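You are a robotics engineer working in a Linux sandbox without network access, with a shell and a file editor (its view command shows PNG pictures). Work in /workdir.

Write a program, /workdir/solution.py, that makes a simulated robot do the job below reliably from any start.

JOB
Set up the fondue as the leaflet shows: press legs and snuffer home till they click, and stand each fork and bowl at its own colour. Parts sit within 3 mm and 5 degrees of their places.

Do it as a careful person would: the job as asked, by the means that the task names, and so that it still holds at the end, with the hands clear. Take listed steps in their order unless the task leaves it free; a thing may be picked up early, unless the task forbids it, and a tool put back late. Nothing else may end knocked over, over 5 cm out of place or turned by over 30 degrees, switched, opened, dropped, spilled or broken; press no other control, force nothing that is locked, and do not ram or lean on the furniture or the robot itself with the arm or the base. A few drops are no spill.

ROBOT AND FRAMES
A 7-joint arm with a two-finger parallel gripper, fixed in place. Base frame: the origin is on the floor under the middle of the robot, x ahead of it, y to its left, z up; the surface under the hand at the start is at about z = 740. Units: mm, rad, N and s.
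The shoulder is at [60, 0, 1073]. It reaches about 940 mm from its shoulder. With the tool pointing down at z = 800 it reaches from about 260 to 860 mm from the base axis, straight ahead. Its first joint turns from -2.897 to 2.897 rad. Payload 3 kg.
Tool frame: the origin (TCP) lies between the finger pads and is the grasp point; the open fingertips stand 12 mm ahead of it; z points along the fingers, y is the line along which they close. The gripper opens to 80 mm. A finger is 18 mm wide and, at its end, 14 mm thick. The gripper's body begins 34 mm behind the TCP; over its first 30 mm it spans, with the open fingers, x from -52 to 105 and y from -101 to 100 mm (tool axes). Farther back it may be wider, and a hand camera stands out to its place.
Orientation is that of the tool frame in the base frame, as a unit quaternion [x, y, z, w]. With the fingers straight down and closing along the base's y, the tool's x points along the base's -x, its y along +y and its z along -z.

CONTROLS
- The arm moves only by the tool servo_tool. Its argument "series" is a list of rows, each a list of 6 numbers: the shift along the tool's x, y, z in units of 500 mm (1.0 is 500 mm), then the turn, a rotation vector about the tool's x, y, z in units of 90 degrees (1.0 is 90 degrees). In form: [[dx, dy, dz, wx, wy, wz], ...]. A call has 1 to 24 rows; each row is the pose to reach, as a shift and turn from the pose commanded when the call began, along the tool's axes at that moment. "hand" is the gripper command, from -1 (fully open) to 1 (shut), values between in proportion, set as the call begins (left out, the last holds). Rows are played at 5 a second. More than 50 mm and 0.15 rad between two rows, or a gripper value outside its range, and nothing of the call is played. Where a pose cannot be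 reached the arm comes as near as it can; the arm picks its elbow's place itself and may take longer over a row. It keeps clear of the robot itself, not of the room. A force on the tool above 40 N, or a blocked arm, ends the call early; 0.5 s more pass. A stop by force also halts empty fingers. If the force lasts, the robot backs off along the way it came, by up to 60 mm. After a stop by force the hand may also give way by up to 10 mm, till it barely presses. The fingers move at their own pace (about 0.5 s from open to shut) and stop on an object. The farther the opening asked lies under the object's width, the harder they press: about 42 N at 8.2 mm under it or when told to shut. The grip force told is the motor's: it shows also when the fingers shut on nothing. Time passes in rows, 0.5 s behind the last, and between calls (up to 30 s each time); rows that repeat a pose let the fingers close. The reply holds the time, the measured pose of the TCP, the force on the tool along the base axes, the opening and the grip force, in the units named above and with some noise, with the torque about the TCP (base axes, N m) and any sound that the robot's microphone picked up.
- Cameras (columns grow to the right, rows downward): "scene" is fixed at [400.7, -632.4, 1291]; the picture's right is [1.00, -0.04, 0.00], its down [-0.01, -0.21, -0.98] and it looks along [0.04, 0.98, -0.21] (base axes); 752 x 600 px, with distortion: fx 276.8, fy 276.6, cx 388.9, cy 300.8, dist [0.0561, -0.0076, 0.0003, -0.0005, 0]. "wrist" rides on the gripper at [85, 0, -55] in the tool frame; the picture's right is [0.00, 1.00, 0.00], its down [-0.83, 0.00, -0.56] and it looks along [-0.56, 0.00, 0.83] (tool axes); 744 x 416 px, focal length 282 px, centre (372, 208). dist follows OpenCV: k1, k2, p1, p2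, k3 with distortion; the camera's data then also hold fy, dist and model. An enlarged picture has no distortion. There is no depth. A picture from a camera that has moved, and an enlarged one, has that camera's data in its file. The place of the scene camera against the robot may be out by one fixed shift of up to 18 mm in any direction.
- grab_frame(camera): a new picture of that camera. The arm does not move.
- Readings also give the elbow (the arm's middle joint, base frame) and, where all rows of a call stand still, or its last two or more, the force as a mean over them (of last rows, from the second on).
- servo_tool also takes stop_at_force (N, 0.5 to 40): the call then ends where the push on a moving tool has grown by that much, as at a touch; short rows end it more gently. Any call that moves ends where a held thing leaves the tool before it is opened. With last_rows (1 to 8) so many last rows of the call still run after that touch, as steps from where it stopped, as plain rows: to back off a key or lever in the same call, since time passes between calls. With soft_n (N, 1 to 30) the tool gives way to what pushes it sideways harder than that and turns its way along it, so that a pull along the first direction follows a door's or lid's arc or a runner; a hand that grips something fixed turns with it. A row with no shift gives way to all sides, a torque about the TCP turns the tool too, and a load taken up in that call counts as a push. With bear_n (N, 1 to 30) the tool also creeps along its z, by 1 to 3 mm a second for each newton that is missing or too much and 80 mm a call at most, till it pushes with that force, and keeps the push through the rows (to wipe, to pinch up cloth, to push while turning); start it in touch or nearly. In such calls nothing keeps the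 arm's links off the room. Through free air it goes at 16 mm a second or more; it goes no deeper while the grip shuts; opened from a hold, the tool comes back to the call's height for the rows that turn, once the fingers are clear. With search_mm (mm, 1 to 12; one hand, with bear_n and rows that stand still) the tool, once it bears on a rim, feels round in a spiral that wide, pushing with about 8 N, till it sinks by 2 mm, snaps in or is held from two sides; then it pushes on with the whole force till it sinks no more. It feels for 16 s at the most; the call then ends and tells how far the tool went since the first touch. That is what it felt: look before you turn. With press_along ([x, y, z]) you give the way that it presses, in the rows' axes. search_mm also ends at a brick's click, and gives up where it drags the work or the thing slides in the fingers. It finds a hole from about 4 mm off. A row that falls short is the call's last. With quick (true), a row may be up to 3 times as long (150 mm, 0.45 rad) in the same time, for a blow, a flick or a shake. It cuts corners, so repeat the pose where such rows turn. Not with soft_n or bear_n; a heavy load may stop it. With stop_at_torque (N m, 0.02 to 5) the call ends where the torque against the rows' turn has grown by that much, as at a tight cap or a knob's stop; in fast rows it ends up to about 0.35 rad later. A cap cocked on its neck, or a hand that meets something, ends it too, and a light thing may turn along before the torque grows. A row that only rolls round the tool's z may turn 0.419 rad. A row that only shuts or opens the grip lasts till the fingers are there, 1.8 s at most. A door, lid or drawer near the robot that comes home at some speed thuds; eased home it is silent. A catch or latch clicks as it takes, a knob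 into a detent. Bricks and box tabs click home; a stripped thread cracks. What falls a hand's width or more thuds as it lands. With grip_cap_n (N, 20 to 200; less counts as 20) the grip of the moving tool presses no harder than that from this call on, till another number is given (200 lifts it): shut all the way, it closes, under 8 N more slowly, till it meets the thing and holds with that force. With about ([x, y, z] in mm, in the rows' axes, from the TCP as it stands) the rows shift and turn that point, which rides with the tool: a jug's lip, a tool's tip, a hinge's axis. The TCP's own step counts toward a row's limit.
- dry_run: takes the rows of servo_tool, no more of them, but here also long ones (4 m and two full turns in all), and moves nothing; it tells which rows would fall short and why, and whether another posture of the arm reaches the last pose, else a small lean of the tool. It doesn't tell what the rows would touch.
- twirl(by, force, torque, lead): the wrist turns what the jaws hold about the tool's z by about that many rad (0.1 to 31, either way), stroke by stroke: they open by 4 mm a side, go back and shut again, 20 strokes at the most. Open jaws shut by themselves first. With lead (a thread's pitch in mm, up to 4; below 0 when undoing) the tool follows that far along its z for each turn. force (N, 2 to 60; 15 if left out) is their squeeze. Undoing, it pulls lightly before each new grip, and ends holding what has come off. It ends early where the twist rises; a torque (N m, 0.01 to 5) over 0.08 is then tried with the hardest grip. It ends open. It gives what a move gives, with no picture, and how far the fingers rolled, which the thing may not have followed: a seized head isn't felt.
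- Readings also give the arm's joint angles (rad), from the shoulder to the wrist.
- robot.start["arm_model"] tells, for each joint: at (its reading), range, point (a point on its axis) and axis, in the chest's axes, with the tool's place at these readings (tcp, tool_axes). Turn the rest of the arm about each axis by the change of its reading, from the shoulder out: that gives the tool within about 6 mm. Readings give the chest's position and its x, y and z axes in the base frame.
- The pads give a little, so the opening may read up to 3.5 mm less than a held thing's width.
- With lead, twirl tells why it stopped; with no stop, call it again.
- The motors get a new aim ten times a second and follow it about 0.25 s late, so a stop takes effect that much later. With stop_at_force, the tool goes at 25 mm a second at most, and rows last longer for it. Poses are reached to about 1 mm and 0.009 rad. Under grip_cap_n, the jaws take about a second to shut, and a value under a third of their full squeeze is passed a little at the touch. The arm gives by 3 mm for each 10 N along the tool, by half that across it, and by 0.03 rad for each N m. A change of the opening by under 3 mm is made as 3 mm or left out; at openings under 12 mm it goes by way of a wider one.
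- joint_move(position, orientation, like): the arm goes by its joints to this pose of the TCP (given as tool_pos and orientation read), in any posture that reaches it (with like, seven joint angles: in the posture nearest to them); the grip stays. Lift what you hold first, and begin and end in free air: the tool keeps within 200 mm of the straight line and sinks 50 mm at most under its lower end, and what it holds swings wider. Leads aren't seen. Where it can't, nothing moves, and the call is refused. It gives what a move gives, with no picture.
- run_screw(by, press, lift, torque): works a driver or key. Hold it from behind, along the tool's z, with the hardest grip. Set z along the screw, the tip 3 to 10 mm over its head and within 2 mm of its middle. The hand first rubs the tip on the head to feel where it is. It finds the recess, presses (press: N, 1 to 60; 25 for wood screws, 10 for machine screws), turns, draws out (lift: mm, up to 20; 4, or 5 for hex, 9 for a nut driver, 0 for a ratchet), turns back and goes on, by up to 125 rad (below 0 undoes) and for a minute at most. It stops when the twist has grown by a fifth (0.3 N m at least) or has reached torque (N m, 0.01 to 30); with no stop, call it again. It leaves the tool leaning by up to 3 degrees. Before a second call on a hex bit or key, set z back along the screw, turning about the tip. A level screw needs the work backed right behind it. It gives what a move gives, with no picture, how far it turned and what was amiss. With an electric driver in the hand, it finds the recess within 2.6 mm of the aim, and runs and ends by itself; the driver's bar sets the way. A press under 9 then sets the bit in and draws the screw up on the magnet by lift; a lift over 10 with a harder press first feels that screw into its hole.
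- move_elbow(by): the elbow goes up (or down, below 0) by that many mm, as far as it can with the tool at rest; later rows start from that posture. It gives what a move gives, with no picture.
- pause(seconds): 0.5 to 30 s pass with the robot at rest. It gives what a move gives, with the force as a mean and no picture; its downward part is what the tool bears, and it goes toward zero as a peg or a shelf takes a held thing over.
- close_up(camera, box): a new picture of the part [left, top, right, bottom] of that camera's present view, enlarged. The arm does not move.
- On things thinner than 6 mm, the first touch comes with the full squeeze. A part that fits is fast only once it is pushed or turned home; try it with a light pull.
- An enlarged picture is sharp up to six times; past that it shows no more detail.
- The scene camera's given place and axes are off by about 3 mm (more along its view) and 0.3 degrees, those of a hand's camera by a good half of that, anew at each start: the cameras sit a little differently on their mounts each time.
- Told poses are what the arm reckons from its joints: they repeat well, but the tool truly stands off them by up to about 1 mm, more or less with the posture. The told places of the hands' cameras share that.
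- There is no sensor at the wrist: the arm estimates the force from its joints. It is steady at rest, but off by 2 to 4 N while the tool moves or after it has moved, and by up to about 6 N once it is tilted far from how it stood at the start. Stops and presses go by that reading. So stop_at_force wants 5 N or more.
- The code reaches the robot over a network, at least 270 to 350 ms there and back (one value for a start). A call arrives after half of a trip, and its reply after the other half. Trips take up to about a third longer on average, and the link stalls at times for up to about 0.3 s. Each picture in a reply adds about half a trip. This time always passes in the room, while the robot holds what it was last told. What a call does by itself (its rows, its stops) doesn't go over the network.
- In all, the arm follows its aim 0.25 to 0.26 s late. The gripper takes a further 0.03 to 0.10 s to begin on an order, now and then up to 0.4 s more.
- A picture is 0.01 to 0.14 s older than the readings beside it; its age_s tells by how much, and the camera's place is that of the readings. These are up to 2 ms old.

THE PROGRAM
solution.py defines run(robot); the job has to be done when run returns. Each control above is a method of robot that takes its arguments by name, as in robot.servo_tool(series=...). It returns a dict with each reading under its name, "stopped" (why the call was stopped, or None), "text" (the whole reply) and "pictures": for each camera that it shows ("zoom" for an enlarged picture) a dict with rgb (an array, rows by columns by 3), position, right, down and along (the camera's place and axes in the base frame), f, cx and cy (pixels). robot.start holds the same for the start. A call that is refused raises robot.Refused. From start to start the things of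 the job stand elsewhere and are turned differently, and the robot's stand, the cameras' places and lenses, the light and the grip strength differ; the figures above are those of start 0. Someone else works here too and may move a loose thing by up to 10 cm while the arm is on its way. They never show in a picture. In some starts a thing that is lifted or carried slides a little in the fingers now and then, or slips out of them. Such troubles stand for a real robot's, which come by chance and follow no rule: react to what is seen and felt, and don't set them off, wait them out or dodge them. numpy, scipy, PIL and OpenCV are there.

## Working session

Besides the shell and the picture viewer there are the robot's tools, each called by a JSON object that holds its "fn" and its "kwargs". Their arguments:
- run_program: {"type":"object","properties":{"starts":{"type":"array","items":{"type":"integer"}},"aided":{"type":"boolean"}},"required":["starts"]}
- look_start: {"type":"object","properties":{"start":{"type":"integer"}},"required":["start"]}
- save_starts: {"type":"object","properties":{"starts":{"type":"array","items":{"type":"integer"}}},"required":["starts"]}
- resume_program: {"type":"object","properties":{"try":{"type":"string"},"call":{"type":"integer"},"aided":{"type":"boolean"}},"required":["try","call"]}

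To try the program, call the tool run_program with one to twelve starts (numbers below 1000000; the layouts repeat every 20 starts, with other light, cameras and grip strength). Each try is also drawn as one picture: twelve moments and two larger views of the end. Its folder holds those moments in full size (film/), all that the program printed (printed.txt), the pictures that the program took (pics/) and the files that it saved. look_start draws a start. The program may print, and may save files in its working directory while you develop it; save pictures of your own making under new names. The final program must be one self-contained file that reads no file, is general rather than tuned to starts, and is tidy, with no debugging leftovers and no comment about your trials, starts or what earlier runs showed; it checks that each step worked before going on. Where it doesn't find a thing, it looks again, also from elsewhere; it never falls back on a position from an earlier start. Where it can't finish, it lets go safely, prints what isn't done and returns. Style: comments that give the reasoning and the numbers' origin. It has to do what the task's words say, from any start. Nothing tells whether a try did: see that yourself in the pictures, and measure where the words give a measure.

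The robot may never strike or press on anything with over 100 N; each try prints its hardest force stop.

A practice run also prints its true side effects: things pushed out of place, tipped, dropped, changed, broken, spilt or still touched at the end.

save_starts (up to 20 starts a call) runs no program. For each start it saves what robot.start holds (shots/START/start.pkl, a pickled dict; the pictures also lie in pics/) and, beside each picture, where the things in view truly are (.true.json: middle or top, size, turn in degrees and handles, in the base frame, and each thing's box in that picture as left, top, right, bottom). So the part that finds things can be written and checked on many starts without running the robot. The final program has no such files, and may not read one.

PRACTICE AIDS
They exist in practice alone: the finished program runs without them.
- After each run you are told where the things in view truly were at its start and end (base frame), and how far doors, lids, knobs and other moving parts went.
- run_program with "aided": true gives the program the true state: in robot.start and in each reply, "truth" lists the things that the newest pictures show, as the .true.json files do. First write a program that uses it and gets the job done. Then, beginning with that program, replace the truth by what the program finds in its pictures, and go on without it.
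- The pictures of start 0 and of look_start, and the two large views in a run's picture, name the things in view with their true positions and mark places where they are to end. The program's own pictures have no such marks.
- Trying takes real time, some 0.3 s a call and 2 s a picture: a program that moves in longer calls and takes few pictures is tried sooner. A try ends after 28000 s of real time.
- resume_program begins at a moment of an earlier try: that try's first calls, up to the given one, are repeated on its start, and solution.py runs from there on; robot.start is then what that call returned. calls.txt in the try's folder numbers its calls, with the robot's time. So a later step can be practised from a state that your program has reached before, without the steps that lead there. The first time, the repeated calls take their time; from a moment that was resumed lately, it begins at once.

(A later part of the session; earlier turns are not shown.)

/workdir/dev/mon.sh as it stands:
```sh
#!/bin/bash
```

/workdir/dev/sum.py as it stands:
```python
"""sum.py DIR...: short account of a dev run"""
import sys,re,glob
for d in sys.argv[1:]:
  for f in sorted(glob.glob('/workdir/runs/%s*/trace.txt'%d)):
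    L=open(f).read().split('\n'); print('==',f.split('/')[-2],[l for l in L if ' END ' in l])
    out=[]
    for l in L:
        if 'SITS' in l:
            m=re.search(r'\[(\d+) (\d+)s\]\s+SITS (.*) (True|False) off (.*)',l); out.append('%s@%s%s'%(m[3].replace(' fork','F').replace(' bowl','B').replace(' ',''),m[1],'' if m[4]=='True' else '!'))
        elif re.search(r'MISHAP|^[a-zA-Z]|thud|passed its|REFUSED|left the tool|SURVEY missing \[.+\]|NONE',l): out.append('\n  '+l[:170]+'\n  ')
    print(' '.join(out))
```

{"fn": "run_program", "kwargs": {"starts": [60,66,68,69,71,72,73,74,70,75,64,63]}}

```text
start 60: the program ran to its end; ended at 4211 s after 2645 calls; force stops 0; side effects: none; picture: runs/031_start60/film.png
truly, at the start (base frame, mm): fondue board middle [382.0, 315.0, 777.0], turned -46.0 degrees; fondue burner middle [580.0, -50.0, 761.0], turned -45.0 degrees; pot ring middle [504.0, 76.0, 756.0], turned -45.0 degrees; fondue pot middle [628.0, 189.0, 781.0], turned -45.0 degrees; fondue fork middle [74.0, 602.0, 764.0], turned -45.0 degrees; fondue fork middle [95.0, 580.0, 764.0], turned -45.0 degrees; fondue fork middle [117.0, 558.0, 764.0], turned -45.0 degrees; fondue fork middle [139.0, 536.0, 764.0], turned -45.0 degrees; fondue fork middle [161.0, 514.0, 764.0], turned -45.0 degrees; fondue fork middle [183.0, 492.0, 764.0], turned -45.0 degrees; sauce bowl middle [156.0, 379.0, 762.0], turned -45.0 degrees; sauce bowl middle [226.0, 449.0, 762.0], turned -45.0 degrees; sauce bowl middle [297.0, 520.0, 762.0], turned -45.0 degrees; burner snuffer middle [643.0, 14.0, 757.0], turned -45.0 degrees; stove leg middle [688.0, 90.0, 786.0], turned -45.0 degrees; stove leg middle [719.0, 59.0, 786.0], turned -45.0 degrees
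truly, at the end (base frame, mm): fondue board middle [382.0, 315.0, 777.0], turned -46.0 degrees; fondue burner middle [383.0, 315.0, 777.0], turned -45.0 degrees; pot ring middle [382.0, 315.0, 842.0], turned -46.0 degrees; fondue pot middle [383.0, 316.0, 878.0], turned 134.0 degrees; fondue fork middle [363.0, 433.0, 865.0], turned 1.0 degrees; fondue fork middle [409.0, 431.0, 865.0], turned 58.0 degrees; fondue fork middle [450.0, 413.0, 865.0], turned 44.0 degrees; fondue fork middle [544.0, 336.0, 761.0], turned 41.0 degrees; fondue fork middle [499.0, 337.0, 865.0], turned 47.0 degrees; fondue fork middle [498.0, 293.0, 865.0], turned -175.0 degrees; sauce bowl middle [277.0, 308.0, 778.0], turned -26.0 degrees; sauce bowl middle [306.0, 242.0, 778.0], turned 55.0 degrees; sauce bowl middle [371.0, 209.0, 778.0], turned -81.0 degrees; burner snuffer middle [383.0, 315.0, 800.0], turned -47.0 degrees; stove leg middle [444.0, 314.0, 803.0], turned -52.0 degrees; stove leg middle [320.0, 317.0, 803.0], turned -44.0 degrees

start 66: the program ran to its end; ended at 1230 s after 709 calls; force stops 0; side effects: none; picture: runs/031_start66/film.png
truly, at the start (base frame, mm): fondue board middle [467.0, 467.0, 777.0], turned -45.0 degrees; fondue burner middle [651.0, 92.0, 761.0], turned -45.0 degrees; pot ring middle [575.0, 217.0, 756.0], turned -45.0 degrees; fondue pot middle [699.0, 331.0, 781.0], turned -45.0 degrees; fondue fork middle [142.0, 758.0, 764.0], turned -45.0 degrees; fondue fork middle [164.0, 736.0, 764.0], turned -45.0 degrees; fondue fork middle [186.0, 714.0, 764.0], turned -45.0 degrees; fondue fork middle [208.0, 692.0, 764.0], turned -45.0 degrees; fondue fork middle [230.0, 670.0, 764.0], turned -45.0 degrees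; fondue fork middle [252.0, 649.0, 764.0], turned -45.0 degrees; sauce bowl middle [225.0, 535.0, 762.0], turned -45.0 degrees; sauce bowl middle [295.0, 606.0, 762.0], turned -45.0 degrees; sauce bowl middle [366.0, 676.0, 762.0], turned -45.0 degrees; burner snuffer middle [714.0, 156.0, 757.0], turned -45.0 degrees; stove leg middle [759.0, 231.0, 786.0], turned -45.0 degrees; stove leg middle [790.0, 200.0, 786.0], turned -45.0 degrees
truly, at the end (base frame, mm): fondue board middle [467.0, 467.0, 777.0], turned -45.0 degrees; pot ring middle [468.0, 467.0, 842.0], turned -45.0 degrees; fondue pot middle [467.0, 467.0, 878.0], turned -45.0 degrees; fondue fork middle [448.0, 584.0, 865.0], turned 39.0 degrees; fondue fork middle [491.0, 582.0, 865.0], turned -12.0 degrees; fondue fork middle [533.0, 564.0, 865.0], turned 58.0 degrees; fondue fork middle [565.0, 532.0, 865.0], turned 46.0 degrees; fondue fork middle [582.0, 491.0, 865.0], turned 44.0 degrees; fondue fork middle [583.0, 446.0, 865.0], turned -129.0 degrees; sauce bowl middle [361.0, 458.0, 778.0], turned -46.0 degrees; sauce bowl middle [392.0, 392.0, 778.0], turned -27.0 degrees; sauce bowl middle [458.0, 360.0, 778.0], turned 46.0 degrees; stove leg middle [467.0, 529.0, 803.0], turned -46.0 degrees; fondue leaflet middle [652.0, 670.0, 873.0], turned -44.0 degrees; fondue stove parts tray middle [668.0, 237.0, 755.0], turned -45.0 degrees

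start 68: the program ran to its end; ended at 1614 s after 1073 calls; force stops 0; side effects: none; picture: runs/031_start68/film.png
truly, at the start (base frame, mm): fondue board middle [502.0, 361.0, 777.0], turned -45.0 degrees; fondue burner middle [686.0, -14.0, 761.0], turned -45.0 degrees; pot ring middle [610.0, 111.0, 756.0], turned -45.0 degrees; fondue pot middle [734.0, 225.0, 781.0], turned -45.0 degrees; fondue fork middle [188.0, 648.0, 764.0], turned -44.0 degrees; fondue fork middle [211.0, 626.0, 764.0], turned -44.0 degrees; fondue fork middle [233.0, 605.0, 764.0], turned -44.0 degrees; fondue fork middle [255.0, 583.0, 764.0], turned -44.0 degrees; fondue fork middle [277.0, 562.0, 764.0], turned -44.0 degrees; fondue fork middle [300.0, 540.0, 764.0], turned -44.0 degrees; sauce bowl middle [274.0, 426.0, 762.0], turned -44.0 degrees; sauce bowl middle [344.0, 498.0, 762.0], turned -44.0 degrees; sauce bowl middle [413.0, 570.0, 762.0], turned -44.0 degrees; burner snuffer middle [750.0, 49.0, 757.0], turned -45.0 degrees; stove leg middle [794.0, 125.0, 786.0], turned -45.0 degrees; stove leg middle [825.0, 94.0, 786.0], turned -45.0 degrees
truly, at the end (base frame, mm): fondue board middle [502.0, 361.0, 777.0], turned -45.0 degrees; fondue burner middle [502.0, 362.0, 777.0], turned -41.0 degrees; pot ring middle [502.0, 360.0, 842.0], turned -45.0 degrees; fondue pot middle [502.0, 360.0, 878.0], turned -45.0 degrees; fondue fork middle [483.0, 476.0, 865.0], turned 9.0 degrees; fondue fork middle [528.0, 476.0, 865.0], turned 29.0 degrees; fondue fork middle [570.0, 458.0, 865.0], turned 36.0 degrees; fondue fork middle [600.0, 426.0, 865.0], turned 45.0 degrees; fondue fork middle [617.0, 384.0, 865.0], turned 35.0 degrees;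 fondue fork middle [618.0, 339.0, 865.0], turned -131.0 degrees; sauce bowl middle [398.0, 351.0, 778.0], turned -43.0 degrees; sauce bowl middle [427.0, 286.0, 778.0], turned 23.0 degrees; sauce bowl middle [493.0, 255.0, 778.0], turned 6.0 degrees; stove leg middle [502.0, 423.0, 803.0], turned -50.0 degrees; stove leg middle [440.0, 361.0, 803.0], turned -48.0 degrees; fondue leaflet middle [680.0, 625.0, 873.0], turned -52.0 degrees

start 69: the program ran to its end; ended at 1673 s after 1052 calls; force stops 0; side effects: none; picture: runs/031_start69/film.png
truly, at the start (base frame, mm): fondue board middle [510.0, 50.0, 777.0], turned -90.0 degrees; fondue burner middle [375.0, -345.0, 761.0], turned -90.0 degrees; pot ring middle [410.0, -203.0, 756.0], turned -90.0 degrees; fondue pot middle [578.0, -210.0, 781.0], turned -90.0 degrees; fondue fork middle [475.0, 478.0, 764.0], turned -91.0 degrees; fondue fork middle [475.0, 447.0, 764.0], turned -91.0 degrees; fondue fork middle [474.0, 416.0, 764.0], turned -91.0 degrees; fondue fork middle [473.0, 385.0, 764.0], turned -91.0 degrees; fondue fork middle [473.0, 354.0, 764.0], turned -91.0 degrees; fondue fork middle [472.0, 323.0, 764.0], turned -91.0 degrees; sauce bowl middle [370.0, 264.0, 762.0], turned -91.0 degrees; sauce bowl middle [470.0, 262.0, 762.0], turned -91.0 degrees; sauce bowl middle [570.0, 260.0, 762.0], turned -91.0 degrees; burner snuffer middle [465.0, -345.0, 757.0], turned -90.0 degrees; stove leg middle [550.0, -323.0, 786.0], turned -90.0 degrees; stove leg middle [550.0, -367.0, 786.0], turned -90.0 degrees
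truly, at the end (base frame, mm): fondue board middle [509.0, 50.0, 777.0], turned -90.0 degrees; fondue burner middle [508.0, 50.0, 777.0], turned -89.0 degrees; pot ring middle [509.0, 50.0, 842.0], turned -90.0 degrees; fondue pot middle [510.0, 50.0, 878.0], turned 89.0 degrees; fondue fork middle [577.0, 147.0, 865.0], turned -26.0 degrees; fondue fork middle [610.0, 115.0, 865.0], turned -17.0 degrees; fondue fork middle [626.0, 73.0, 865.0], turned -7.0 degrees; fondue fork middle [625.0, 28.0, 865.0], turned -9.0 degrees; fondue fork middle [609.0, -15.0, 865.0], turned -18.0 degrees; fondue fork middle [577.0, -46.0, 865.0], turned -131.0 degrees; sauce bowl middle [429.0, 120.0, 778.0], turned -97.0 degrees; sauce bowl middle [402.0, 51.0, 778.0], turned -147.0 degrees; sauce bowl middle [427.0, -17.0, 778.0], turned 18.0 degrees; stove leg middle [553.0, 6.0, 803.0], turned -99.0 degrees; stove leg middle [465.0, 7.0, 803.0], turned -83.0 degrees; fondue leaflet middle [812.0, 50.0, 873.0], turned -89.0 degrees

start 71: the program ran to its end; ended at 1580 s after 979 calls; force stops 0; side effects: none; picture: runs/031_start71/film.png
truly, at the start (base frame, mm): fondue board middle [502.0, 361.0, 777.0], turned -45.0 degrees; fondue burner middle [686.0, -14.0, 761.0], turned -45.0 degrees; pot ring middle [610.0, 111.0, 756.0], turned -45.0 degrees; fondue pot middle [734.0, 225.0, 781.0], turned -45.0 degrees; fondue fork middle [180.0, 636.0, 764.0], turned -46.0 degrees; fondue fork middle [202.0, 614.0, 764.0], turned -46.0 degrees; fondue fork middle [223.0, 592.0, 764.0], turned -46.0 degrees; fondue fork middle [245.0, 570.0, 764.0], turned -46.0 degrees; fondue fork middle [267.0, 548.0, 764.0], turned -46.0 degrees; fondue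 fork middle [288.0, 526.0, 764.0], turned -46.0 degrees; sauce bowl middle [260.0, 412.0, 762.0], turned -46.0 degrees; sauce bowl middle [331.0, 482.0, 762.0], turned -46.0 degrees; sauce bowl middle [403.0, 552.0, 762.0], turned -46.0 degrees; burner snuffer middle [750.0, 49.0, 757.0], turned -45.0 degrees; stove leg middle [794.0, 125.0, 786.0], turned -45.0 degrees; stove leg middle [825.0, 94.0, 786.0], turned -45.0 degrees
truly, at the end (base frame, mm): fondue board middle [505.0, 362.0, 777.0], turned -45.0 degrees; fondue burner middle [506.0, 361.0, 777.0], turned -47.0 degrees; pot ring middle [505.0, 362.0, 842.0], turned -45.0 degrees; fondue pot middle [506.0, 362.0, 878.0], turned -45.0 degrees; fondue fork middle [484.0, 478.0, 865.0], turned 37.0 degrees; fondue fork middle [529.0, 476.0, 865.0], turned 36.0 degrees; fondue fork middle [571.0, 460.0, 865.0], turned 45.0 degrees; fondue fork middle [602.0, 428.0, 865.0], turned 40.0 degrees; fondue fork middle [621.0, 388.0, 865.0], turned 116.0 degrees; fondue fork middle [622.0, 343.0, 865.0], turned -126.0 degrees; sauce bowl middle [401.0, 350.0, 778.0], turned -45.0 degrees; sauce bowl middle [432.0, 286.0, 778.0], turned 23.0 degrees; sauce bowl middle [496.0, 256.0, 778.0], turned 7.0 degrees; burner snuffer middle [506.0, 361.0, 800.0], turned -45.0 degrees; stove leg middle [567.0, 362.0, 803.0], turned -45.0 degrees; stove leg middle [443.0, 361.0, 803.0], turned -39.0 degrees

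start 72: the program ran to its end; ended at 2383 s after 1673 calls; force stops 0; side effects: none; picture: runs/031_start72/film.png
truly, at the start (base frame, mm): fondue board middle [431.0, 431.0, 777.0], turned -45.0 degrees; fondue burner middle [615.0, 56.0, 761.0], turned -45.0 degrees; pot ring middle [540.0, 182.0, 756.0], turned -45.0 degrees; fondue pot middle [663.0, 295.0, 781.0], turned -45.0 degrees; fondue fork middle [117.0, 719.0, 764.0], turned -45.0 degrees; fondue fork middle [139.0, 697.0, 764.0], turned -45.0 degrees; fondue fork middle [161.0, 675.0, 764.0], turned -45.0 degrees; fondue fork middle [183.0, 653.0, 764.0], turned -45.0 degrees; fondue fork middle [205.0, 631.0, 764.0], turned -45.0 degrees; fondue fork middle [227.0, 610.0, 764.0], turned -45.0 degrees; sauce bowl middle [200.0, 496.0, 762.0], turned -45.0 degrees; sauce bowl middle [270.0, 567.0, 762.0], turned -45.0 degrees; sauce bowl middle [340.0, 638.0, 762.0], turned -45.0 degrees; burner snuffer middle [679.0, 120.0, 757.0], turned -45.0 degrees; stove leg middle [723.0, 196.0, 786.0], turned -45.0 degrees; stove leg middle [755.0, 165.0, 786.0], turned -45.0 degrees
truly, at the end (base frame, mm): fondue board middle [432.0, 431.0, 777.0], turned -46.0 degrees; fondue burner middle [433.0, 431.0, 777.0], turned -48.0 degrees; pot ring middle [433.0, 431.0, 842.0], turned -46.0 degrees; fondue pot middle [433.0, 431.0, 878.0], turned -46.0 degrees; fondue fork middle [414.0, 549.0, 865.0], turned 1.0 degrees; fondue fork middle [458.0, 547.0, 865.0], turned 44.0 degrees; fondue fork middle [499.0, 529.0, 865.0], turned -39.0 degrees; fondue fork middle [530.0, 496.0, 865.0], turned 39.0 degrees; fondue fork middle [548.0, 454.0, 865.0], turned 90.0 degrees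; fondue fork middle [548.0, 409.0, 865.0], turned -111.0 degrees; sauce bowl middle [327.0, 424.0, 778.0], turned -100.0 degrees; sauce bowl middle [357.0, 357.0, 778.0], turned -34.0 degrees; sauce bowl middle [422.0, 326.0, 778.0], turned 51.0 degrees; burner snuffer middle [433.0, 431.0, 800.0], turned -45.0 degrees; stove leg middle [494.0, 431.0, 803.0], turned -46.0 degrees; stove leg middle [370.0, 432.0, 803.0], turned -46.0 degrees

start 73: the program ran to its end; ended at 1948 s after 1001 calls; force stops 0; side effects: none; picture: runs/031_start73/film.png
truly, at the start (base frame, mm): fondue board middle [453.0, 50.0, 777.0], turned -91.0 degrees; fondue burner middle [325.0, -345.0, 761.0], turned -90.0 degrees; pot ring middle [360.0, -203.0, 756.0], turned -90.0 degrees; fondue pot middle [528.0, -210.0, 781.0], turned -90.0 degrees; fondue fork middle [421.0, 478.0, 764.0], turned -89.0 degrees; fondue fork middle [422.0, 447.0, 764.0], turned -89.0 degrees; fondue fork middle [422.0, 416.0, 764.0], turned -89.0 degrees; fondue fork middle [423.0, 385.0, 764.0], turned -89.0 degrees; fondue fork middle [423.0, 354.0, 764.0], turned -89.0 degrees; fondue fork middle [423.0, 323.0, 764.0], turned -89.0 degrees; sauce bowl middle [324.0, 261.0, 762.0], turned -89.0 degrees; sauce bowl middle [424.0, 262.0, 762.0], turned -89.0 degrees; sauce bowl middle [524.0, 263.0, 762.0], turned -89.0 degrees; burner snuffer middle [415.0, -345.0, 757.0], turned -90.0 degrees; stove leg middle [500.0, -323.0, 786.0], turned -90.0 degrees; stove leg middle [500.0, -367.0, 786.0], turned -90.0 degrees
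truly, at the end (base frame, mm): fondue board middle [453.0, 48.0, 777.0], turned -91.0 degrees; fondue burner middle [453.0, 49.0, 777.0], turned -90.0 degrees; pot ring middle [453.0, 48.0, 842.0], turned -91.0 degrees; fondue pot middle [454.0, 48.0, 878.0], turned 89.0 degrees; fondue fork middle [522.0, 144.0, 865.0], turned -53.0 degrees; fondue fork middle [552.0, 111.0, 865.0], turned 15.0 degrees; fondue fork middle [568.0, 70.0, 865.0], turned -9.0 degrees; fondue fork middle [567.0, 25.0, 865.0], turned -17.0 degrees; fondue fork middle [551.0, -18.0, 865.0], turned 58.0 degrees; fondue fork middle [518.0, -49.0, 865.0], turned -135.0 degrees; sauce bowl middle [372.0, 117.0, 778.0], turned -67.0 degrees; sauce bowl middle [346.0, 49.0, 778.0], turned -89.0 degrees; sauce bowl middle [370.0, -19.0, 778.0], turned 20.0 degrees; burner snuffer middle [453.0, 49.0, 800.0], turned -89.0 degrees; stove leg middle [496.0, 4.0, 803.0], turned -97.0 degrees; stove leg middle [408.0, 5.0, 803.0], turned -87.0 degrees

start 74: the program ran to its end; ended at 1754 s after 1159 calls; force stops 0; side effects: none; picture: runs/031_start74/film.png
truly, at the start (base frame, mm): fondue board middle [501.0, 50.0, 777.0], turned -89.0 degrees; fondue burner middle [375.0, -345.0, 761.0], turned -90.0 degrees; pot ring middle [410.0, -203.0, 756.0], turned -90.0 degrees; fondue pot middle [578.0, -210.0, 781.0], turned -90.0 degrees; fondue fork middle [479.0, 488.0, 764.0], turned -88.0 degrees; fondue fork middle [480.0, 457.0, 764.0], turned -88.0 degrees; fondue fork middle [481.0, 426.0, 764.0], turned -88.0 degrees; fondue fork middle [482.0, 395.0, 764.0], turned -88.0 degrees; fondue fork middle [483.0, 364.0, 764.0], turned -88.0 degrees; fondue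 fork middle [484.0, 333.0, 764.0], turned -88.0 degrees; sauce bowl middle [386.0, 269.0, 762.0], turned -88.0 degrees; sauce bowl middle [486.0, 272.0, 762.0], turned -88.0 degrees; sauce bowl middle [586.0, 275.0, 762.0], turned -88.0 degrees; burner snuffer middle [465.0, -345.0, 757.0], turned -90.0 degrees; stove leg middle [550.0, -323.0, 786.0], turned -90.0 degrees; stove leg middle [550.0, -367.0, 786.0], turned -90.0 degrees
truly, at the end (base frame, mm): fondue board middle [501.0, 50.0, 777.0], turned -89.0 degrees; fondue burner middle [500.0, 49.0, 777.0], turned -91.0 degrees; pot ring middle [501.0, 49.0, 842.0], turned -89.0 degrees; fondue pot middle [501.0, 49.0, 878.0], turned 92.0 degrees; fondue fork middle [567.0, 147.0, 865.0], turned -46.0 degrees; fondue fork middle [599.0, 116.0, 865.0], turned -14.0 degrees; fondue fork middle [615.0, 75.0, 865.0], turned 3.0 degrees; fondue fork middle [618.0, 30.0, 865.0], turned 1.0 degrees; fondue fork middle [601.0, -11.0, 865.0], turned 64.0 degrees; fondue fork middle [570.0, -45.0, 865.0], turned -143.0 degrees; sauce bowl middle [418.0, 117.0, 778.0], turned -90.0 degrees; sauce bowl middle [395.0, 48.0, 778.0], turned -70.0 degrees; sauce bowl middle [421.0, -21.0, 778.0], turned 12.0 degrees; burner snuffer middle [500.0, 49.0, 800.0], turned -93.0 degrees; stove leg middle [546.0, 7.0, 803.0], turned -88.0 degrees; stove leg middle [456.0, 93.0, 803.0], turned -89.0 degrees

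start 70: the program ran to its end; ended at 1920 s after 1345 calls; force stops 0; side effects: none; picture: runs/031_start70/film.png
truly, at the start (base frame, mm): fondue board middle [387.0, 532.0, 777.0], turned -45.0 degrees; fondue burner middle [580.0, 163.0, 761.0], turned -45.0 degrees; pot ring middle [504.0, 288.0, 756.0], turned -45.0 degrees; fondue pot middle [628.0, 402.0, 781.0], turned -45.0 degrees; fondue fork middle [63.0, 813.0, 764.0], turned -43.0 degrees; fondue fork middle [86.0, 792.0, 764.0], turned -43.0 degrees; fondue fork middle [109.0, 771.0, 764.0], turned -43.0 degrees; fondue fork middle [131.0, 750.0, 764.0], turned -43.0 degrees; fondue fork middle [154.0, 729.0, 764.0], turned -43.0 degrees; fondue fork middle [177.0, 708.0, 764.0], turned -43.0 degrees; sauce bowl middle [153.0, 593.0, 762.0], turned -43.0 degrees; sauce bowl middle [222.0, 666.0, 762.0], turned -43.0 degrees; sauce bowl middle [290.0, 739.0, 762.0], turned -43.0 degrees; burner snuffer middle [643.0, 226.0, 757.0], turned -45.0 degrees; stove leg middle [688.0, 302.0, 786.0], turned -45.0 degrees; stove leg middle [719.0, 271.0, 786.0], turned -45.0 degrees
truly, at the end (base frame, mm): fondue board middle [387.0, 533.0, 777.0], turned -46.0 degrees; fondue pot middle [388.0, 534.0, 878.0], turned -46.0 degrees; fondue fork middle [368.0, 650.0, 865.0], turned 102.0 degrees; fondue fork middle [413.0, 649.0, 865.0], turned 102.0 degrees; fondue fork middle [454.0, 631.0, 865.0], turned 59.0 degrees; fondue fork middle [485.0, 598.0, 865.0], turned 62.0 degrees; fondue fork middle [504.0, 556.0, 865.0], turned 45.0 degrees; fondue fork middle [503.0, 511.0, 865.0], turned -104.0 degrees; sauce bowl middle [281.0, 526.0, 778.0], turned -94.0 degrees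; sauce bowl middle [311.0, 459.0, 778.0], turned -32.0 degrees; sauce bowl middle [376.0, 427.0, 778.0], turned 32.0 degrees; fondue leaflet middle [578.0, 768.0, 873.0], turned -44.0 degrees; fondue stove parts tray middle [597.0, 308.0, 755.0], turned -45.0 degrees; fondue forks tray middle [150.0, 733.0, 752.0], turned -43.0 degrees

start 75: the program ran to its end; ended at 2066 s after 1382 calls; force stops 0; side effects: none; picture: runs/031_start75/film.png
truly, at the start (base frame, mm): fondue board middle [425.0, 355.0, 777.0], turned -44.0 degrees; fondue burner middle [615.0, -14.0, 761.0], turned -45.0 degrees; pot ring middle [540.0, 111.0, 756.0], turned -45.0 degrees; fondue pot middle [663.0, 225.0, 781.0], turned -45.0 degrees; fondue fork middle [95.0, 641.0, 764.0], turned -40.0 degrees; fondue fork middle [118.0, 621.0, 764.0], turned -40.0 degrees; fondue fork middle [142.0, 601.0, 764.0], turned -40.0 degrees; fondue fork middle [166.0, 581.0, 764.0], turned -40.0 degrees; fondue fork middle [189.0, 561.0, 764.0], turned -40.0 degrees; fondue fork middle [213.0, 541.0, 764.0], turned -40.0 degrees; sauce bowl middle [195.0, 425.0, 762.0], turned -40.0 degrees; sauce bowl middle [259.0, 502.0, 762.0], turned -40.0 degrees; sauce bowl middle [324.0, 578.0, 762.0], turned -40.0 degrees; burner snuffer middle [679.0, 49.0, 757.0], turned -45.0 degrees; stove leg middle [723.0, 125.0, 786.0], turned -45.0 degrees; stove leg middle [754.0, 94.0, 786.0], turned -45.0 degrees
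truly, at the end (base frame, mm): fondue board middle [425.0, 355.0, 777.0], turned -44.0 degrees; fondue burner middle [424.0, 355.0, 777.0], turned -46.0 degrees; pot ring middle [425.0, 355.0, 842.0], turned -44.0 degrees; fondue pot middle [425.0, 355.0, 878.0], turned -44.0 degrees; fondue fork middle [403.0, 471.0, 865.0], turned -3.0 degrees; fondue fork middle [447.0, 471.0, 865.0], turned 21.0 degrees; fondue fork middle [488.0, 454.0, 865.0], turned 44.0 degrees; fondue fork middle [521.0, 423.0, 865.0], turned 40.0 degrees; fondue fork middle [539.0, 382.0, 865.0], turned 25.0 degrees; fondue fork middle [541.0, 337.0, 865.0], turned 12.0 degrees; sauce bowl middle [319.0, 344.0, 778.0], turned -42.0 degrees; sauce bowl middle [351.0, 279.0, 778.0], turned 27.0 degrees; sauce bowl middle [418.0, 250.0, 778.0], turned 50.0 degrees; burner snuffer middle [424.0, 355.0, 800.0], turned -44.0 degrees; stove leg middle [487.0, 357.0, 803.0], turned -56.0 degrees; stove leg middle [363.0, 354.0, 803.0], turned -44.0 degrees

start 64: the program ran to its end; ended at 1549 s after 977 calls; force stops 0; side effects: none; picture: runs/031_start64/film.png
truly, at the start (base frame, mm): fondue board middle [431.0, 502.0, 777.0], turned -45.0 degrees; fondue burner middle [615.0, 127.0, 761.0], turned -45.0 degrees; pot ring middle [540.0, 252.0, 756.0], turned -45.0 degrees; fondue pot middle [663.0, 366.0, 781.0], turned -45.0 degrees; fondue fork middle [101.0, 782.0, 764.0], turned -44.0 degrees; fondue fork middle [123.0, 761.0, 764.0], turned -44.0 degrees; fondue fork middle [145.0, 739.0, 764.0], turned -44.0 degrees; fondue fork middle [167.0, 718.0, 764.0], turned -44.0 degrees; fondue fork middle [190.0, 696.0, 764.0], turned -44.0 degrees;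 fondue fork middle [212.0, 675.0, 764.0], turned -44.0 degrees; sauce bowl middle [186.0, 560.0, 762.0], turned -44.0 degrees; sauce bowl middle [256.0, 632.0, 762.0], turned -44.0 degrees; sauce bowl middle [325.0, 704.0, 762.0], turned -44.0 degrees; burner snuffer middle [679.0, 191.0, 757.0], turned -45.0 degrees; stove leg middle [723.0, 267.0, 786.0], turned -45.0 degrees; stove leg middle [754.0, 235.0, 786.0], turned -45.0 degrees
truly, at the end (base frame, mm): fondue board middle [433.0, 505.0, 777.0], turned -45.0 degrees; fondue burner middle [433.0, 505.0, 777.0], turned 0.0 degrees; pot ring middle [434.0, 505.0, 842.0], turned -45.0 degrees; fondue pot middle [434.0, 505.0, 878.0], turned -45.0 degrees; fondue fork middle [413.0, 621.0, 865.0], turned 82.0 degrees; fondue fork middle [458.0, 621.0, 865.0], turned 52.0 degrees; fondue fork middle [499.0, 603.0, 865.0], turned 57.0 degrees; fondue fork middle [530.0, 571.0, 865.0], turned 57.0 degrees; fondue fork middle [548.0, 529.0, 865.0], turned 38.0 degrees; fondue fork middle [550.0, 485.0, 865.0], turned -118.0 degrees; sauce bowl middle [327.0, 496.0, 778.0], turned -94.0 degrees; sauce bowl middle [358.0, 430.0, 778.0], turned -24.0 degrees; sauce bowl middle [425.0, 399.0, 778.0], turned 52.0 degrees; burner snuffer middle [433.0, 505.0, 800.0], turned -44.0 degrees; stove leg middle [495.0, 505.0, 803.0], turned -44.0 degrees; stove leg middle [371.0, 505.0, 803.0], turned -48.0 degrees

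start 63: the program ran to its end; ended at 2852 s after 1727 calls; force stops 0; side effects: none; picture: runs/031_start63/film.png
truly, at the start (base frame, mm): fondue board middle [467.0, 325.0, 777.0], turned -45.0 degrees; fondue burner middle [651.0, -50.0, 761.0], turned -45.0 degrees; pot ring middle [575.0, 76.0, 756.0], turned -45.0 degrees; fondue pot middle [699.0, 189.0, 781.0], turned -45.0 degrees; fondue fork middle [144.0, 606.0, 764.0], turned -43.0 degrees; fondue fork middle [167.0, 585.0, 764.0], turned -43.0 degrees; fondue fork middle [189.0, 563.0, 764.0], turned -43.0 degrees; fondue fork middle [212.0, 542.0, 764.0], turned -43.0 degrees; fondue fork middle [234.0, 521.0, 764.0], turned -43.0 degrees; fondue fork middle [257.0, 499.0, 764.0], turned -43.0 degrees; sauce bowl middle [232.0, 385.0, 762.0], turned -43.0 degrees; sauce bowl middle [301.0, 457.0, 762.0], turned -43.0 degrees; sauce bowl middle [370.0, 530.0, 762.0], turned -43.0 degrees; burner snuffer middle [714.0, 14.0, 757.0], turned -45.0 degrees; stove leg middle [759.0, 90.0, 786.0], turned -45.0 degrees; stove leg middle [790.0, 59.0, 786.0], turned -45.0 degrees
truly, at the end (base frame, mm): fondue board middle [466.0, 326.0, 777.0], turned -45.0 degrees; fondue burner middle [467.0, 326.0, 777.0], turned -43.0 degrees; pot ring middle [466.0, 326.0, 842.0], turned -45.0 degrees; fondue pot middle [465.0, 326.0, 878.0], turned -45.0 degrees; fondue fork middle [468.0, 436.0, 776.0], turned 153.0 degrees; fondue fork middle [492.0, 441.0, 865.0], turned 22.0 degrees; fondue fork middle [533.0, 423.0, 865.0], turned 44.0 degrees; fondue fork middle [564.0, 391.0, 865.0], turned 39.0 degrees; fondue fork middle [582.0, 350.0, 865.0], turned 32.0 degrees;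 fondue fork middle [583.0, 305.0, 865.0], turned 7.0 degrees; sauce bowl middle [361.0, 316.0, 778.0], turned -44.0 degrees; sauce bowl middle [392.0, 250.0, 778.0], turned 21.0 degrees; sauce bowl middle [457.0, 220.0, 778.0], turned 45.0 degrees; burner snuffer middle [467.0, 326.0, 800.0], turned -49.0 degrees; stove leg middle [528.0, 326.0, 803.0], turned -43.0 degrees; stove leg middle [404.0, 326.0, 803.0], turned -42.0 degrees
```

```bash
cd /workdir; python3 dev/sum.py 031 | grep -v "^ *$" | sed -E 's/(white|purple|yellow|green|blue|red)F@[0-9]+!? ?//g' | grep -v "^ *$" | cut -c1-220 | head -150
```

```text
== 031_start60 ['[2645 6066s] END cpu 697 mem 432']
burner@45 
  [54 312s]     servo_tool STOP stopped in row 5: the held thing left the tool; the commanded pose is now t [] z 836.4 gap 0.0
  [54 312s] MISHAP in lift stopped in row 5: the held thing left the tool
  snuffer: stopped in row 5: the held thing left the tool
   snuffer@84 leg1@106 leg2@133 leg3@156 leg4@179 ring@205 pot@227 
  [265 867s]     servo_tool STOP stopped in row 4: the held thing left the tool; the commanded pose is now t [] z 821.9 gap 0.0
  [265 867s] MISHAP in lift stopped in row 4: the held thing left the tool
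  purple fork: stopped in row 4: the held thing left the tool
  [312 998s]     servo_tool STOP stopped in row 17: the held thing left the tool; the commanded pose is now  [] z 1001.5 gap 0.0
  [312 998s] MISHAP in bring stopped in row 17: the held thing left the tool
  yellow fork: stopped in row 17: the held thing left the tool
  [325 1025s] MISHAP in check it is not at its seat
  [348 1079s] PLAN yellow fork (-7.8 133.2 26.2 lean 92.1 yaw 89) NONE 0.2s
  yellow fork: no grip takes it to its seat
  blue fork: no grip takes it to its seat
  [499 1459s] MISHAP in take the fingers met something
  green fork: the fingers met something
  [512 1484s] MISHAP in take the fingers met something
  green fork: the fingers met something
  [699 1871s] PLAN yellow fork (-8.0 132.9 22.5 lean 91.0 yaw 89) NONE 0.4s
  yellow fork: no grip takes it to its seat
  [1267 2953s] PLAN yellow fork (-7.8 132.6 26.3 lean 92.0 yaw 89) NONE 0.2s
  yellow fork: no grip takes it to its seat
  [1569 3543s] PLAN yellow fork (-8.4 132.7 25.0 lean 91.6 yaw 89) NONE 0.2s
  yellow fork: no grip takes it to its seat
  [1885 4286s] PLAN yellow fork (-7.8 132.2 24.1 lean 91.1 yaw 89) NONE 0.2s
  yellow fork: no grip takes it to its seat
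  [1978 4503s] PLAN yellow fork (-6.7 132.7 22.2 lean 90.2 yaw 89) NONE 0.2s
  yellow fork: no grip takes it to its seat
  [1997 4535s]    REFUSED joint_move it found no way there; nothing moved {'position': [292.07, 518.29, 1120.0], 'like': [-0.22, -0.51, 1.34, 2.15, 0.07, 0.83, 1.0]} from [
  [2008 4565s]     servo_tool STOP stopped in row 5: the held thing left the tool; the commanded pose is now t [] z 841.5 gap 0.7
  [2008 4565s] MISHAP in lift stopped in row 5: the held thing left the tool
  green bowl: stopped in row 5: the held thing left the tool
  [2026 4639s]    REFUSED joint_move it found no way there; nothing moved {'position': [287.09, 497.93, 1120.0], 'like': [-0.44, -0.66, 1.45, 1.95, 0.25, 1.25, 1.42]} from 
  [2028 4640s]    REFUSED joint_move it found no way there; nothing moved {'position': [287.09, 497.93, 1120.0], 'like': [2.71, 0.59, -1.67, 1.96, 0.17, 1.24, 1.47]} from [
   greenB@2071 
  [2085 4825s]     servo_tool STOP stopped in row 4: the held thing left the tool; the commanded pose is now t [] z 819.7 gap 0.0
  [2085 4825s] MISHAP in lift stopped in row 4: the held thing left the tool
  yellow bowl: stopped in row 4: the held thing left the tool
   yellowB@2116 redB@2140 greenB@2144 yellowB@2147 redB@2150 pot@2168 
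  [2197 5120s] PLAN yellow fork (-7.9 132.9 21.0 lean 90.3 yaw 89) NONE 0.1s
  yellow fork: no grip takes it to its seat
  [2220 5175s] PLAN yellow fork (-7.2 132.2 22.6 lean 90.4 yaw 89) NONE 0.1s
  yellow fork: no grip takes it to its seat
  [2266 5273s] PLAN yellow fork (-7.2 132.0 23.8 lean 91.1 yaw 89) NONE 0.1s
  yellow fork: no grip takes it to its seat
  [2290 5328s] PLAN yellow fork (-7.8 132.7 21.7 lean 90.6 yaw 89) NONE 0.1s
  yellow fork: no grip takes it to its seat
  [2332 5406s] PLAN yellow fork (-8.4 131.4 16.4 lean 89.4 yaw 89) NONE 0.2s
  yellow fork: no grip takes it to its seat
  [2357 5467s] PLAN yellow fork (-7.9 131.9 24.1 lean 91.6 yaw 89) NONE 0.2s
  yellow fork: no grip takes it to its seat
   greenB@2376 yellowB@2379 redB@2382 pot@2400 
  [2431 5625s] PLAN yellow fork (-7.4 132.1 23.9 lean 91.2 yaw 89) NONE 0.2s
  yellow fork: no grip takes it to its seat
  [2454 5686s] PLAN yellow fork (-8.0 132.0 26.0 lean 91.7 yaw 89) NONE 0.1s
  yellow fork: no grip takes it to its seat
  [2509 5811s] PLAN yellow fork (-6.8 131.9 24.2 lean 91.1 yaw 89) NONE 0.1s
  yellow fork: no grip takes it to its seat
  [2539 5880s] PLAN yellow fork (-7.5 132.0 27.0 lean 92.4 yaw 90) NONE 0.1s
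  yellow fork: no grip takes it to its seat
  [2580 5959s] PLAN yellow fork (-7.7 132.4 25.0 lean 91.7 yaw 89) NONE 0.1s
  yellow fork: no grip takes it to its seat
  [2604 6013s] PLAN yellow fork (-8.6 131.9 15.4 lean 88.7 yaw 89) NONE 0.1s
  yellow fork: no grip takes it to its seat
   greenB@2622 yellowB@2625 redB@2628 pot@2645 
  Not set up: yellow fork
== 031_start63 ['[1727 4008s] END cpu 631 mem 425']
burner@44 snuffer@65 leg1@92 leg2@118 leg3@144 leg4@169 
  [179 614s]     servo_tool STOP stopped in row 4: the held thing left the tool; the commanded pose is now t [] z 814.4 gap 0.0
  [179 614s] MISHAP in lift stopped in row 4: the held thing left the tool
  ring: stopped in row 4: the held thing left the tool
   ring@207 pot@228 
  [386 1231s] MISHAP in check it is not at its seat
  red fork: it is not at its seat
  [398 1249s] MISHAP in check it is not at its seat
  [422 1306s] PLAN red fork (-47.4 -17.6 59.6 lean 105.6 yaw -163) NONE 0.2s
  red fork: no grip takes it to its seat
  [448 1374s] PLAN red fork (-47.5 -17.3 68.4 lean 107.8 yaw -166) NONE 0.2s
  red fork: no grip takes it to its seat
  [1029 2547s] PLAN red fork (-47.6 -17.5 67.0 lean 107.1 yaw -164) NONE 0.2s
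  red fork: no grip takes it to its seat
  [1053 2603s] PLAN red fork (-48.1 -17.3 60.5 lean 106.0 yaw -166) NONE 0.8s
  red fork: no grip takes it to its seat
  [1162 2808s] PLAN red fork (-47.7 -17.8 64.6 lean 106.6 yaw -166) NONE 0.2s
  red fork: no grip takes it to its seat
  [1186 2860s] PLAN red fork (-47.8 -19.0 59.1 lean 104.1 yaw -161) NONE 0.2s
  red fork: no grip takes it to its seat
  [1204 2890s]    REFUSED joint_move it found no way there; nothing moved {'position': [365.44, 527.86, 1120.0], 'like': [-0.55, -0.65, 1.49, 2.04, 0.36, 0.8, 0.67]} from [
   greenB@1226 yellowB@1248 redB@1273 greenB@1277 yellowB@1280 redB@1283 pot@1301 
  [1321 3150s] PLAN red fork (-47.3 -19.3 61.8 lean 104.3 yaw -164) NONE 0.2s
  red fork: no grip takes it to its seat
  [1342 3195s] PLAN red fork (-47.6 -19.1 60.6 lean 104.4 yaw -161) NONE 0.2s
  red fork: no grip takes it to its seat
  [1376 3263s] PLAN red fork (-47.8 -19.1 59.1 lean 104.1 yaw -168) NONE 0.2s
  red fork: no grip takes it to its seat
  [1400 3314s] PLAN red fork (-47.5 -17.5 66.7 lean 107.2 yaw -166) NONE 0.2s
  red fork: no grip takes it to its seat
  [1435 3387s] PLAN red fork (-48.0 -18.0 65.2 lean 106.8 yaw -160) NONE 0.2s
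  red fork: no grip takes it to its seat
  [1458 3435s] PLAN red fork (-48.2 -17.9 67.0 lean 107.3 yaw -166) NONE 0.2s
  red fork: no grip takes it to its seat
   greenB@1475 yellowB@1478 redB@1481 pot@1498 
  [1521 3549s] PLAN red fork (-47.7 -17.7 66.9 lean 107.3 yaw -167) NONE 0.2s
  red fork: no grip takes it to its seat
  [1543 3606s] PLAN red fork (-47.3 -17.4 65.9 lean 107.0 yaw -165) NONE 0.2s
  red fork: no grip takes it to its seat
  [1580 3695s] PLAN red fork (-47.6 -17.2 68.2 lean 107.4 yaw -164) NONE 0.2s
  red fork: no grip takes it to its seat
  [1623 3809s] PLAN red fork (-144.3 298.5 -19.7 lean 78.1 yaw 15) NONE 0.2s
  red fork: no grip takes it to its seat
  [1660 3888s] PLAN red fork (-48.3 -17.6 67.1 lean 107.3 yaw -167) NONE 0.2s
  red fork: no grip takes it to its seat
  [1684 3947s] PLAN red fork (-48.3 -17.5 67.3 lean 107.3 yaw -166) NONE 0.2s
  red fork: no grip takes it to its seat
   greenB@1703 yellowB@1706 redB@1709 pot@1727 
  Not set up: red fork
== 031_start64 ['[977 2459s] END cpu 239 mem 412']
  [30 251s] MISHAP in take it is not where it was
  burner: it is not where it was
   burner@58 snuffer@81 leg1@104 leg2@126 leg3@153 leg4@177 ring@202 pot@222 greenB@899 yellowB@923 redB@947 greenB@951 yellowB@954 redB@957 pot@977 
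  The fondue is set up.
== 031_start66 ['[709 1882s] END cpu 190 mem 399']
burner@45 snuffer@66 leg1@88 leg2@112 leg3@136 leg4@159 ring@182 pot@200 greenB@635 yellowB@659 redB@680 greenB@684 yellowB@687 redB@690 pot@709 
  The fondue is set up.
== 031_start68 ['[1073 2668s] END cpu 263 mem 398']
burner@44 snuffer@64 leg1@87 leg2@114 leg3@138 leg4@161 ring@185 pot@206 greenB@1001 yellowB@1024 redB@1045 greenB@1049 yellowB@1052 redB@1055 pot@1073 
  The fondue is set up.
== 031_start69 ['[1052 2563s] END cpu 272 mem 424']
burner@49 snuffer@72 leg1@94 leg2@117 leg3@139 leg4@161 ring@181 pot@202 greenB@956 yellowB@979 
  [992 2464s]     servo_tool STOP stopped in row 4: the held thing left the tool; the commanded pose is now t [] z 818.8 gap 45.0
  [992 2464s] MISHAP in lift stopped in row 4: the held thing left the tool
  red bowl: stopped in row 4: the held thing left the tool
   redB@1021 greenB@1025 yellowB@1028 redB@1031 pot@1052 
  The fondue is set up.
== 031_start70 ['[1345 2973s] END cpu 304 mem 430']
burner@52 snuffer@74 leg1@98 leg2@121 leg3@144 leg4@168 ring@188 pot@214 
  red fork: no grip takes it to its seat
   greenB@1270 yellowB@1294 redB@1315 greenB@1319 yellowB@1322 redB@1325 pot@1345 
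  The fondue is set up.
== 031_start71 ['[979 2426s] END cpu 246 mem 363']
burner@46 snuffer@67 leg1@90 leg2@118 leg3@146 leg4@171 ring@195 pot@219 
  [229 743s] MISHAP in take the arm fell 6 mm short
  white fork: the arm fell 6 mm short
  [269 852s]     servo_tool STOP stopped in row 6: the held thing left the tool; the commanded pose is now t [] z 840.2 gap 0.0
  [269 852s] MISHAP in lift stopped in row 6: the held thing left the tool
  purple fork: stopped in row 6: the held thing left the tool
  [880 2199s]    REFUSED joint_move it found no way there; nothing moved {'position': [387.8, 525.34, 1120.0], 'like': [2.5, 0.76, -1.64, 1.99, 0.5, 0.86, 0.6]} from [ 0.54
   greenB@907 yellowB@931 redB@950 greenB@954 yellowB@957 redB@960 pot@979 
```

```bash
cd /workdir; ls; ps aux | grep mon.sh | head; wc -l src/*.py; ls runs | tail -15
```

```text
__pycache__
dev
pics
runs
shots
solution.py
src
start0
agent     8829  0.0  0.1   5392  4240 ?        S    05:27   0:01 bash dev/mon.sh
agent    19244  0.0  0.0   3480  1732 ?        R    21:23   0:00 grep mon.sh
   337 src/a_shapes.py
   275 src/b_vision.py
   220 src/c_planning.py
   151 src/d_arm.py
   243 src/e_scene.py
   787 src/f_job.py
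  2013 total
030_start57
030_start58
030_start59
031_start60
031_start63
031_start64
031_start66
031_start68
031_start69
031_start70
031_start71
031_start72
031_start73
031_start74
031_start75
```

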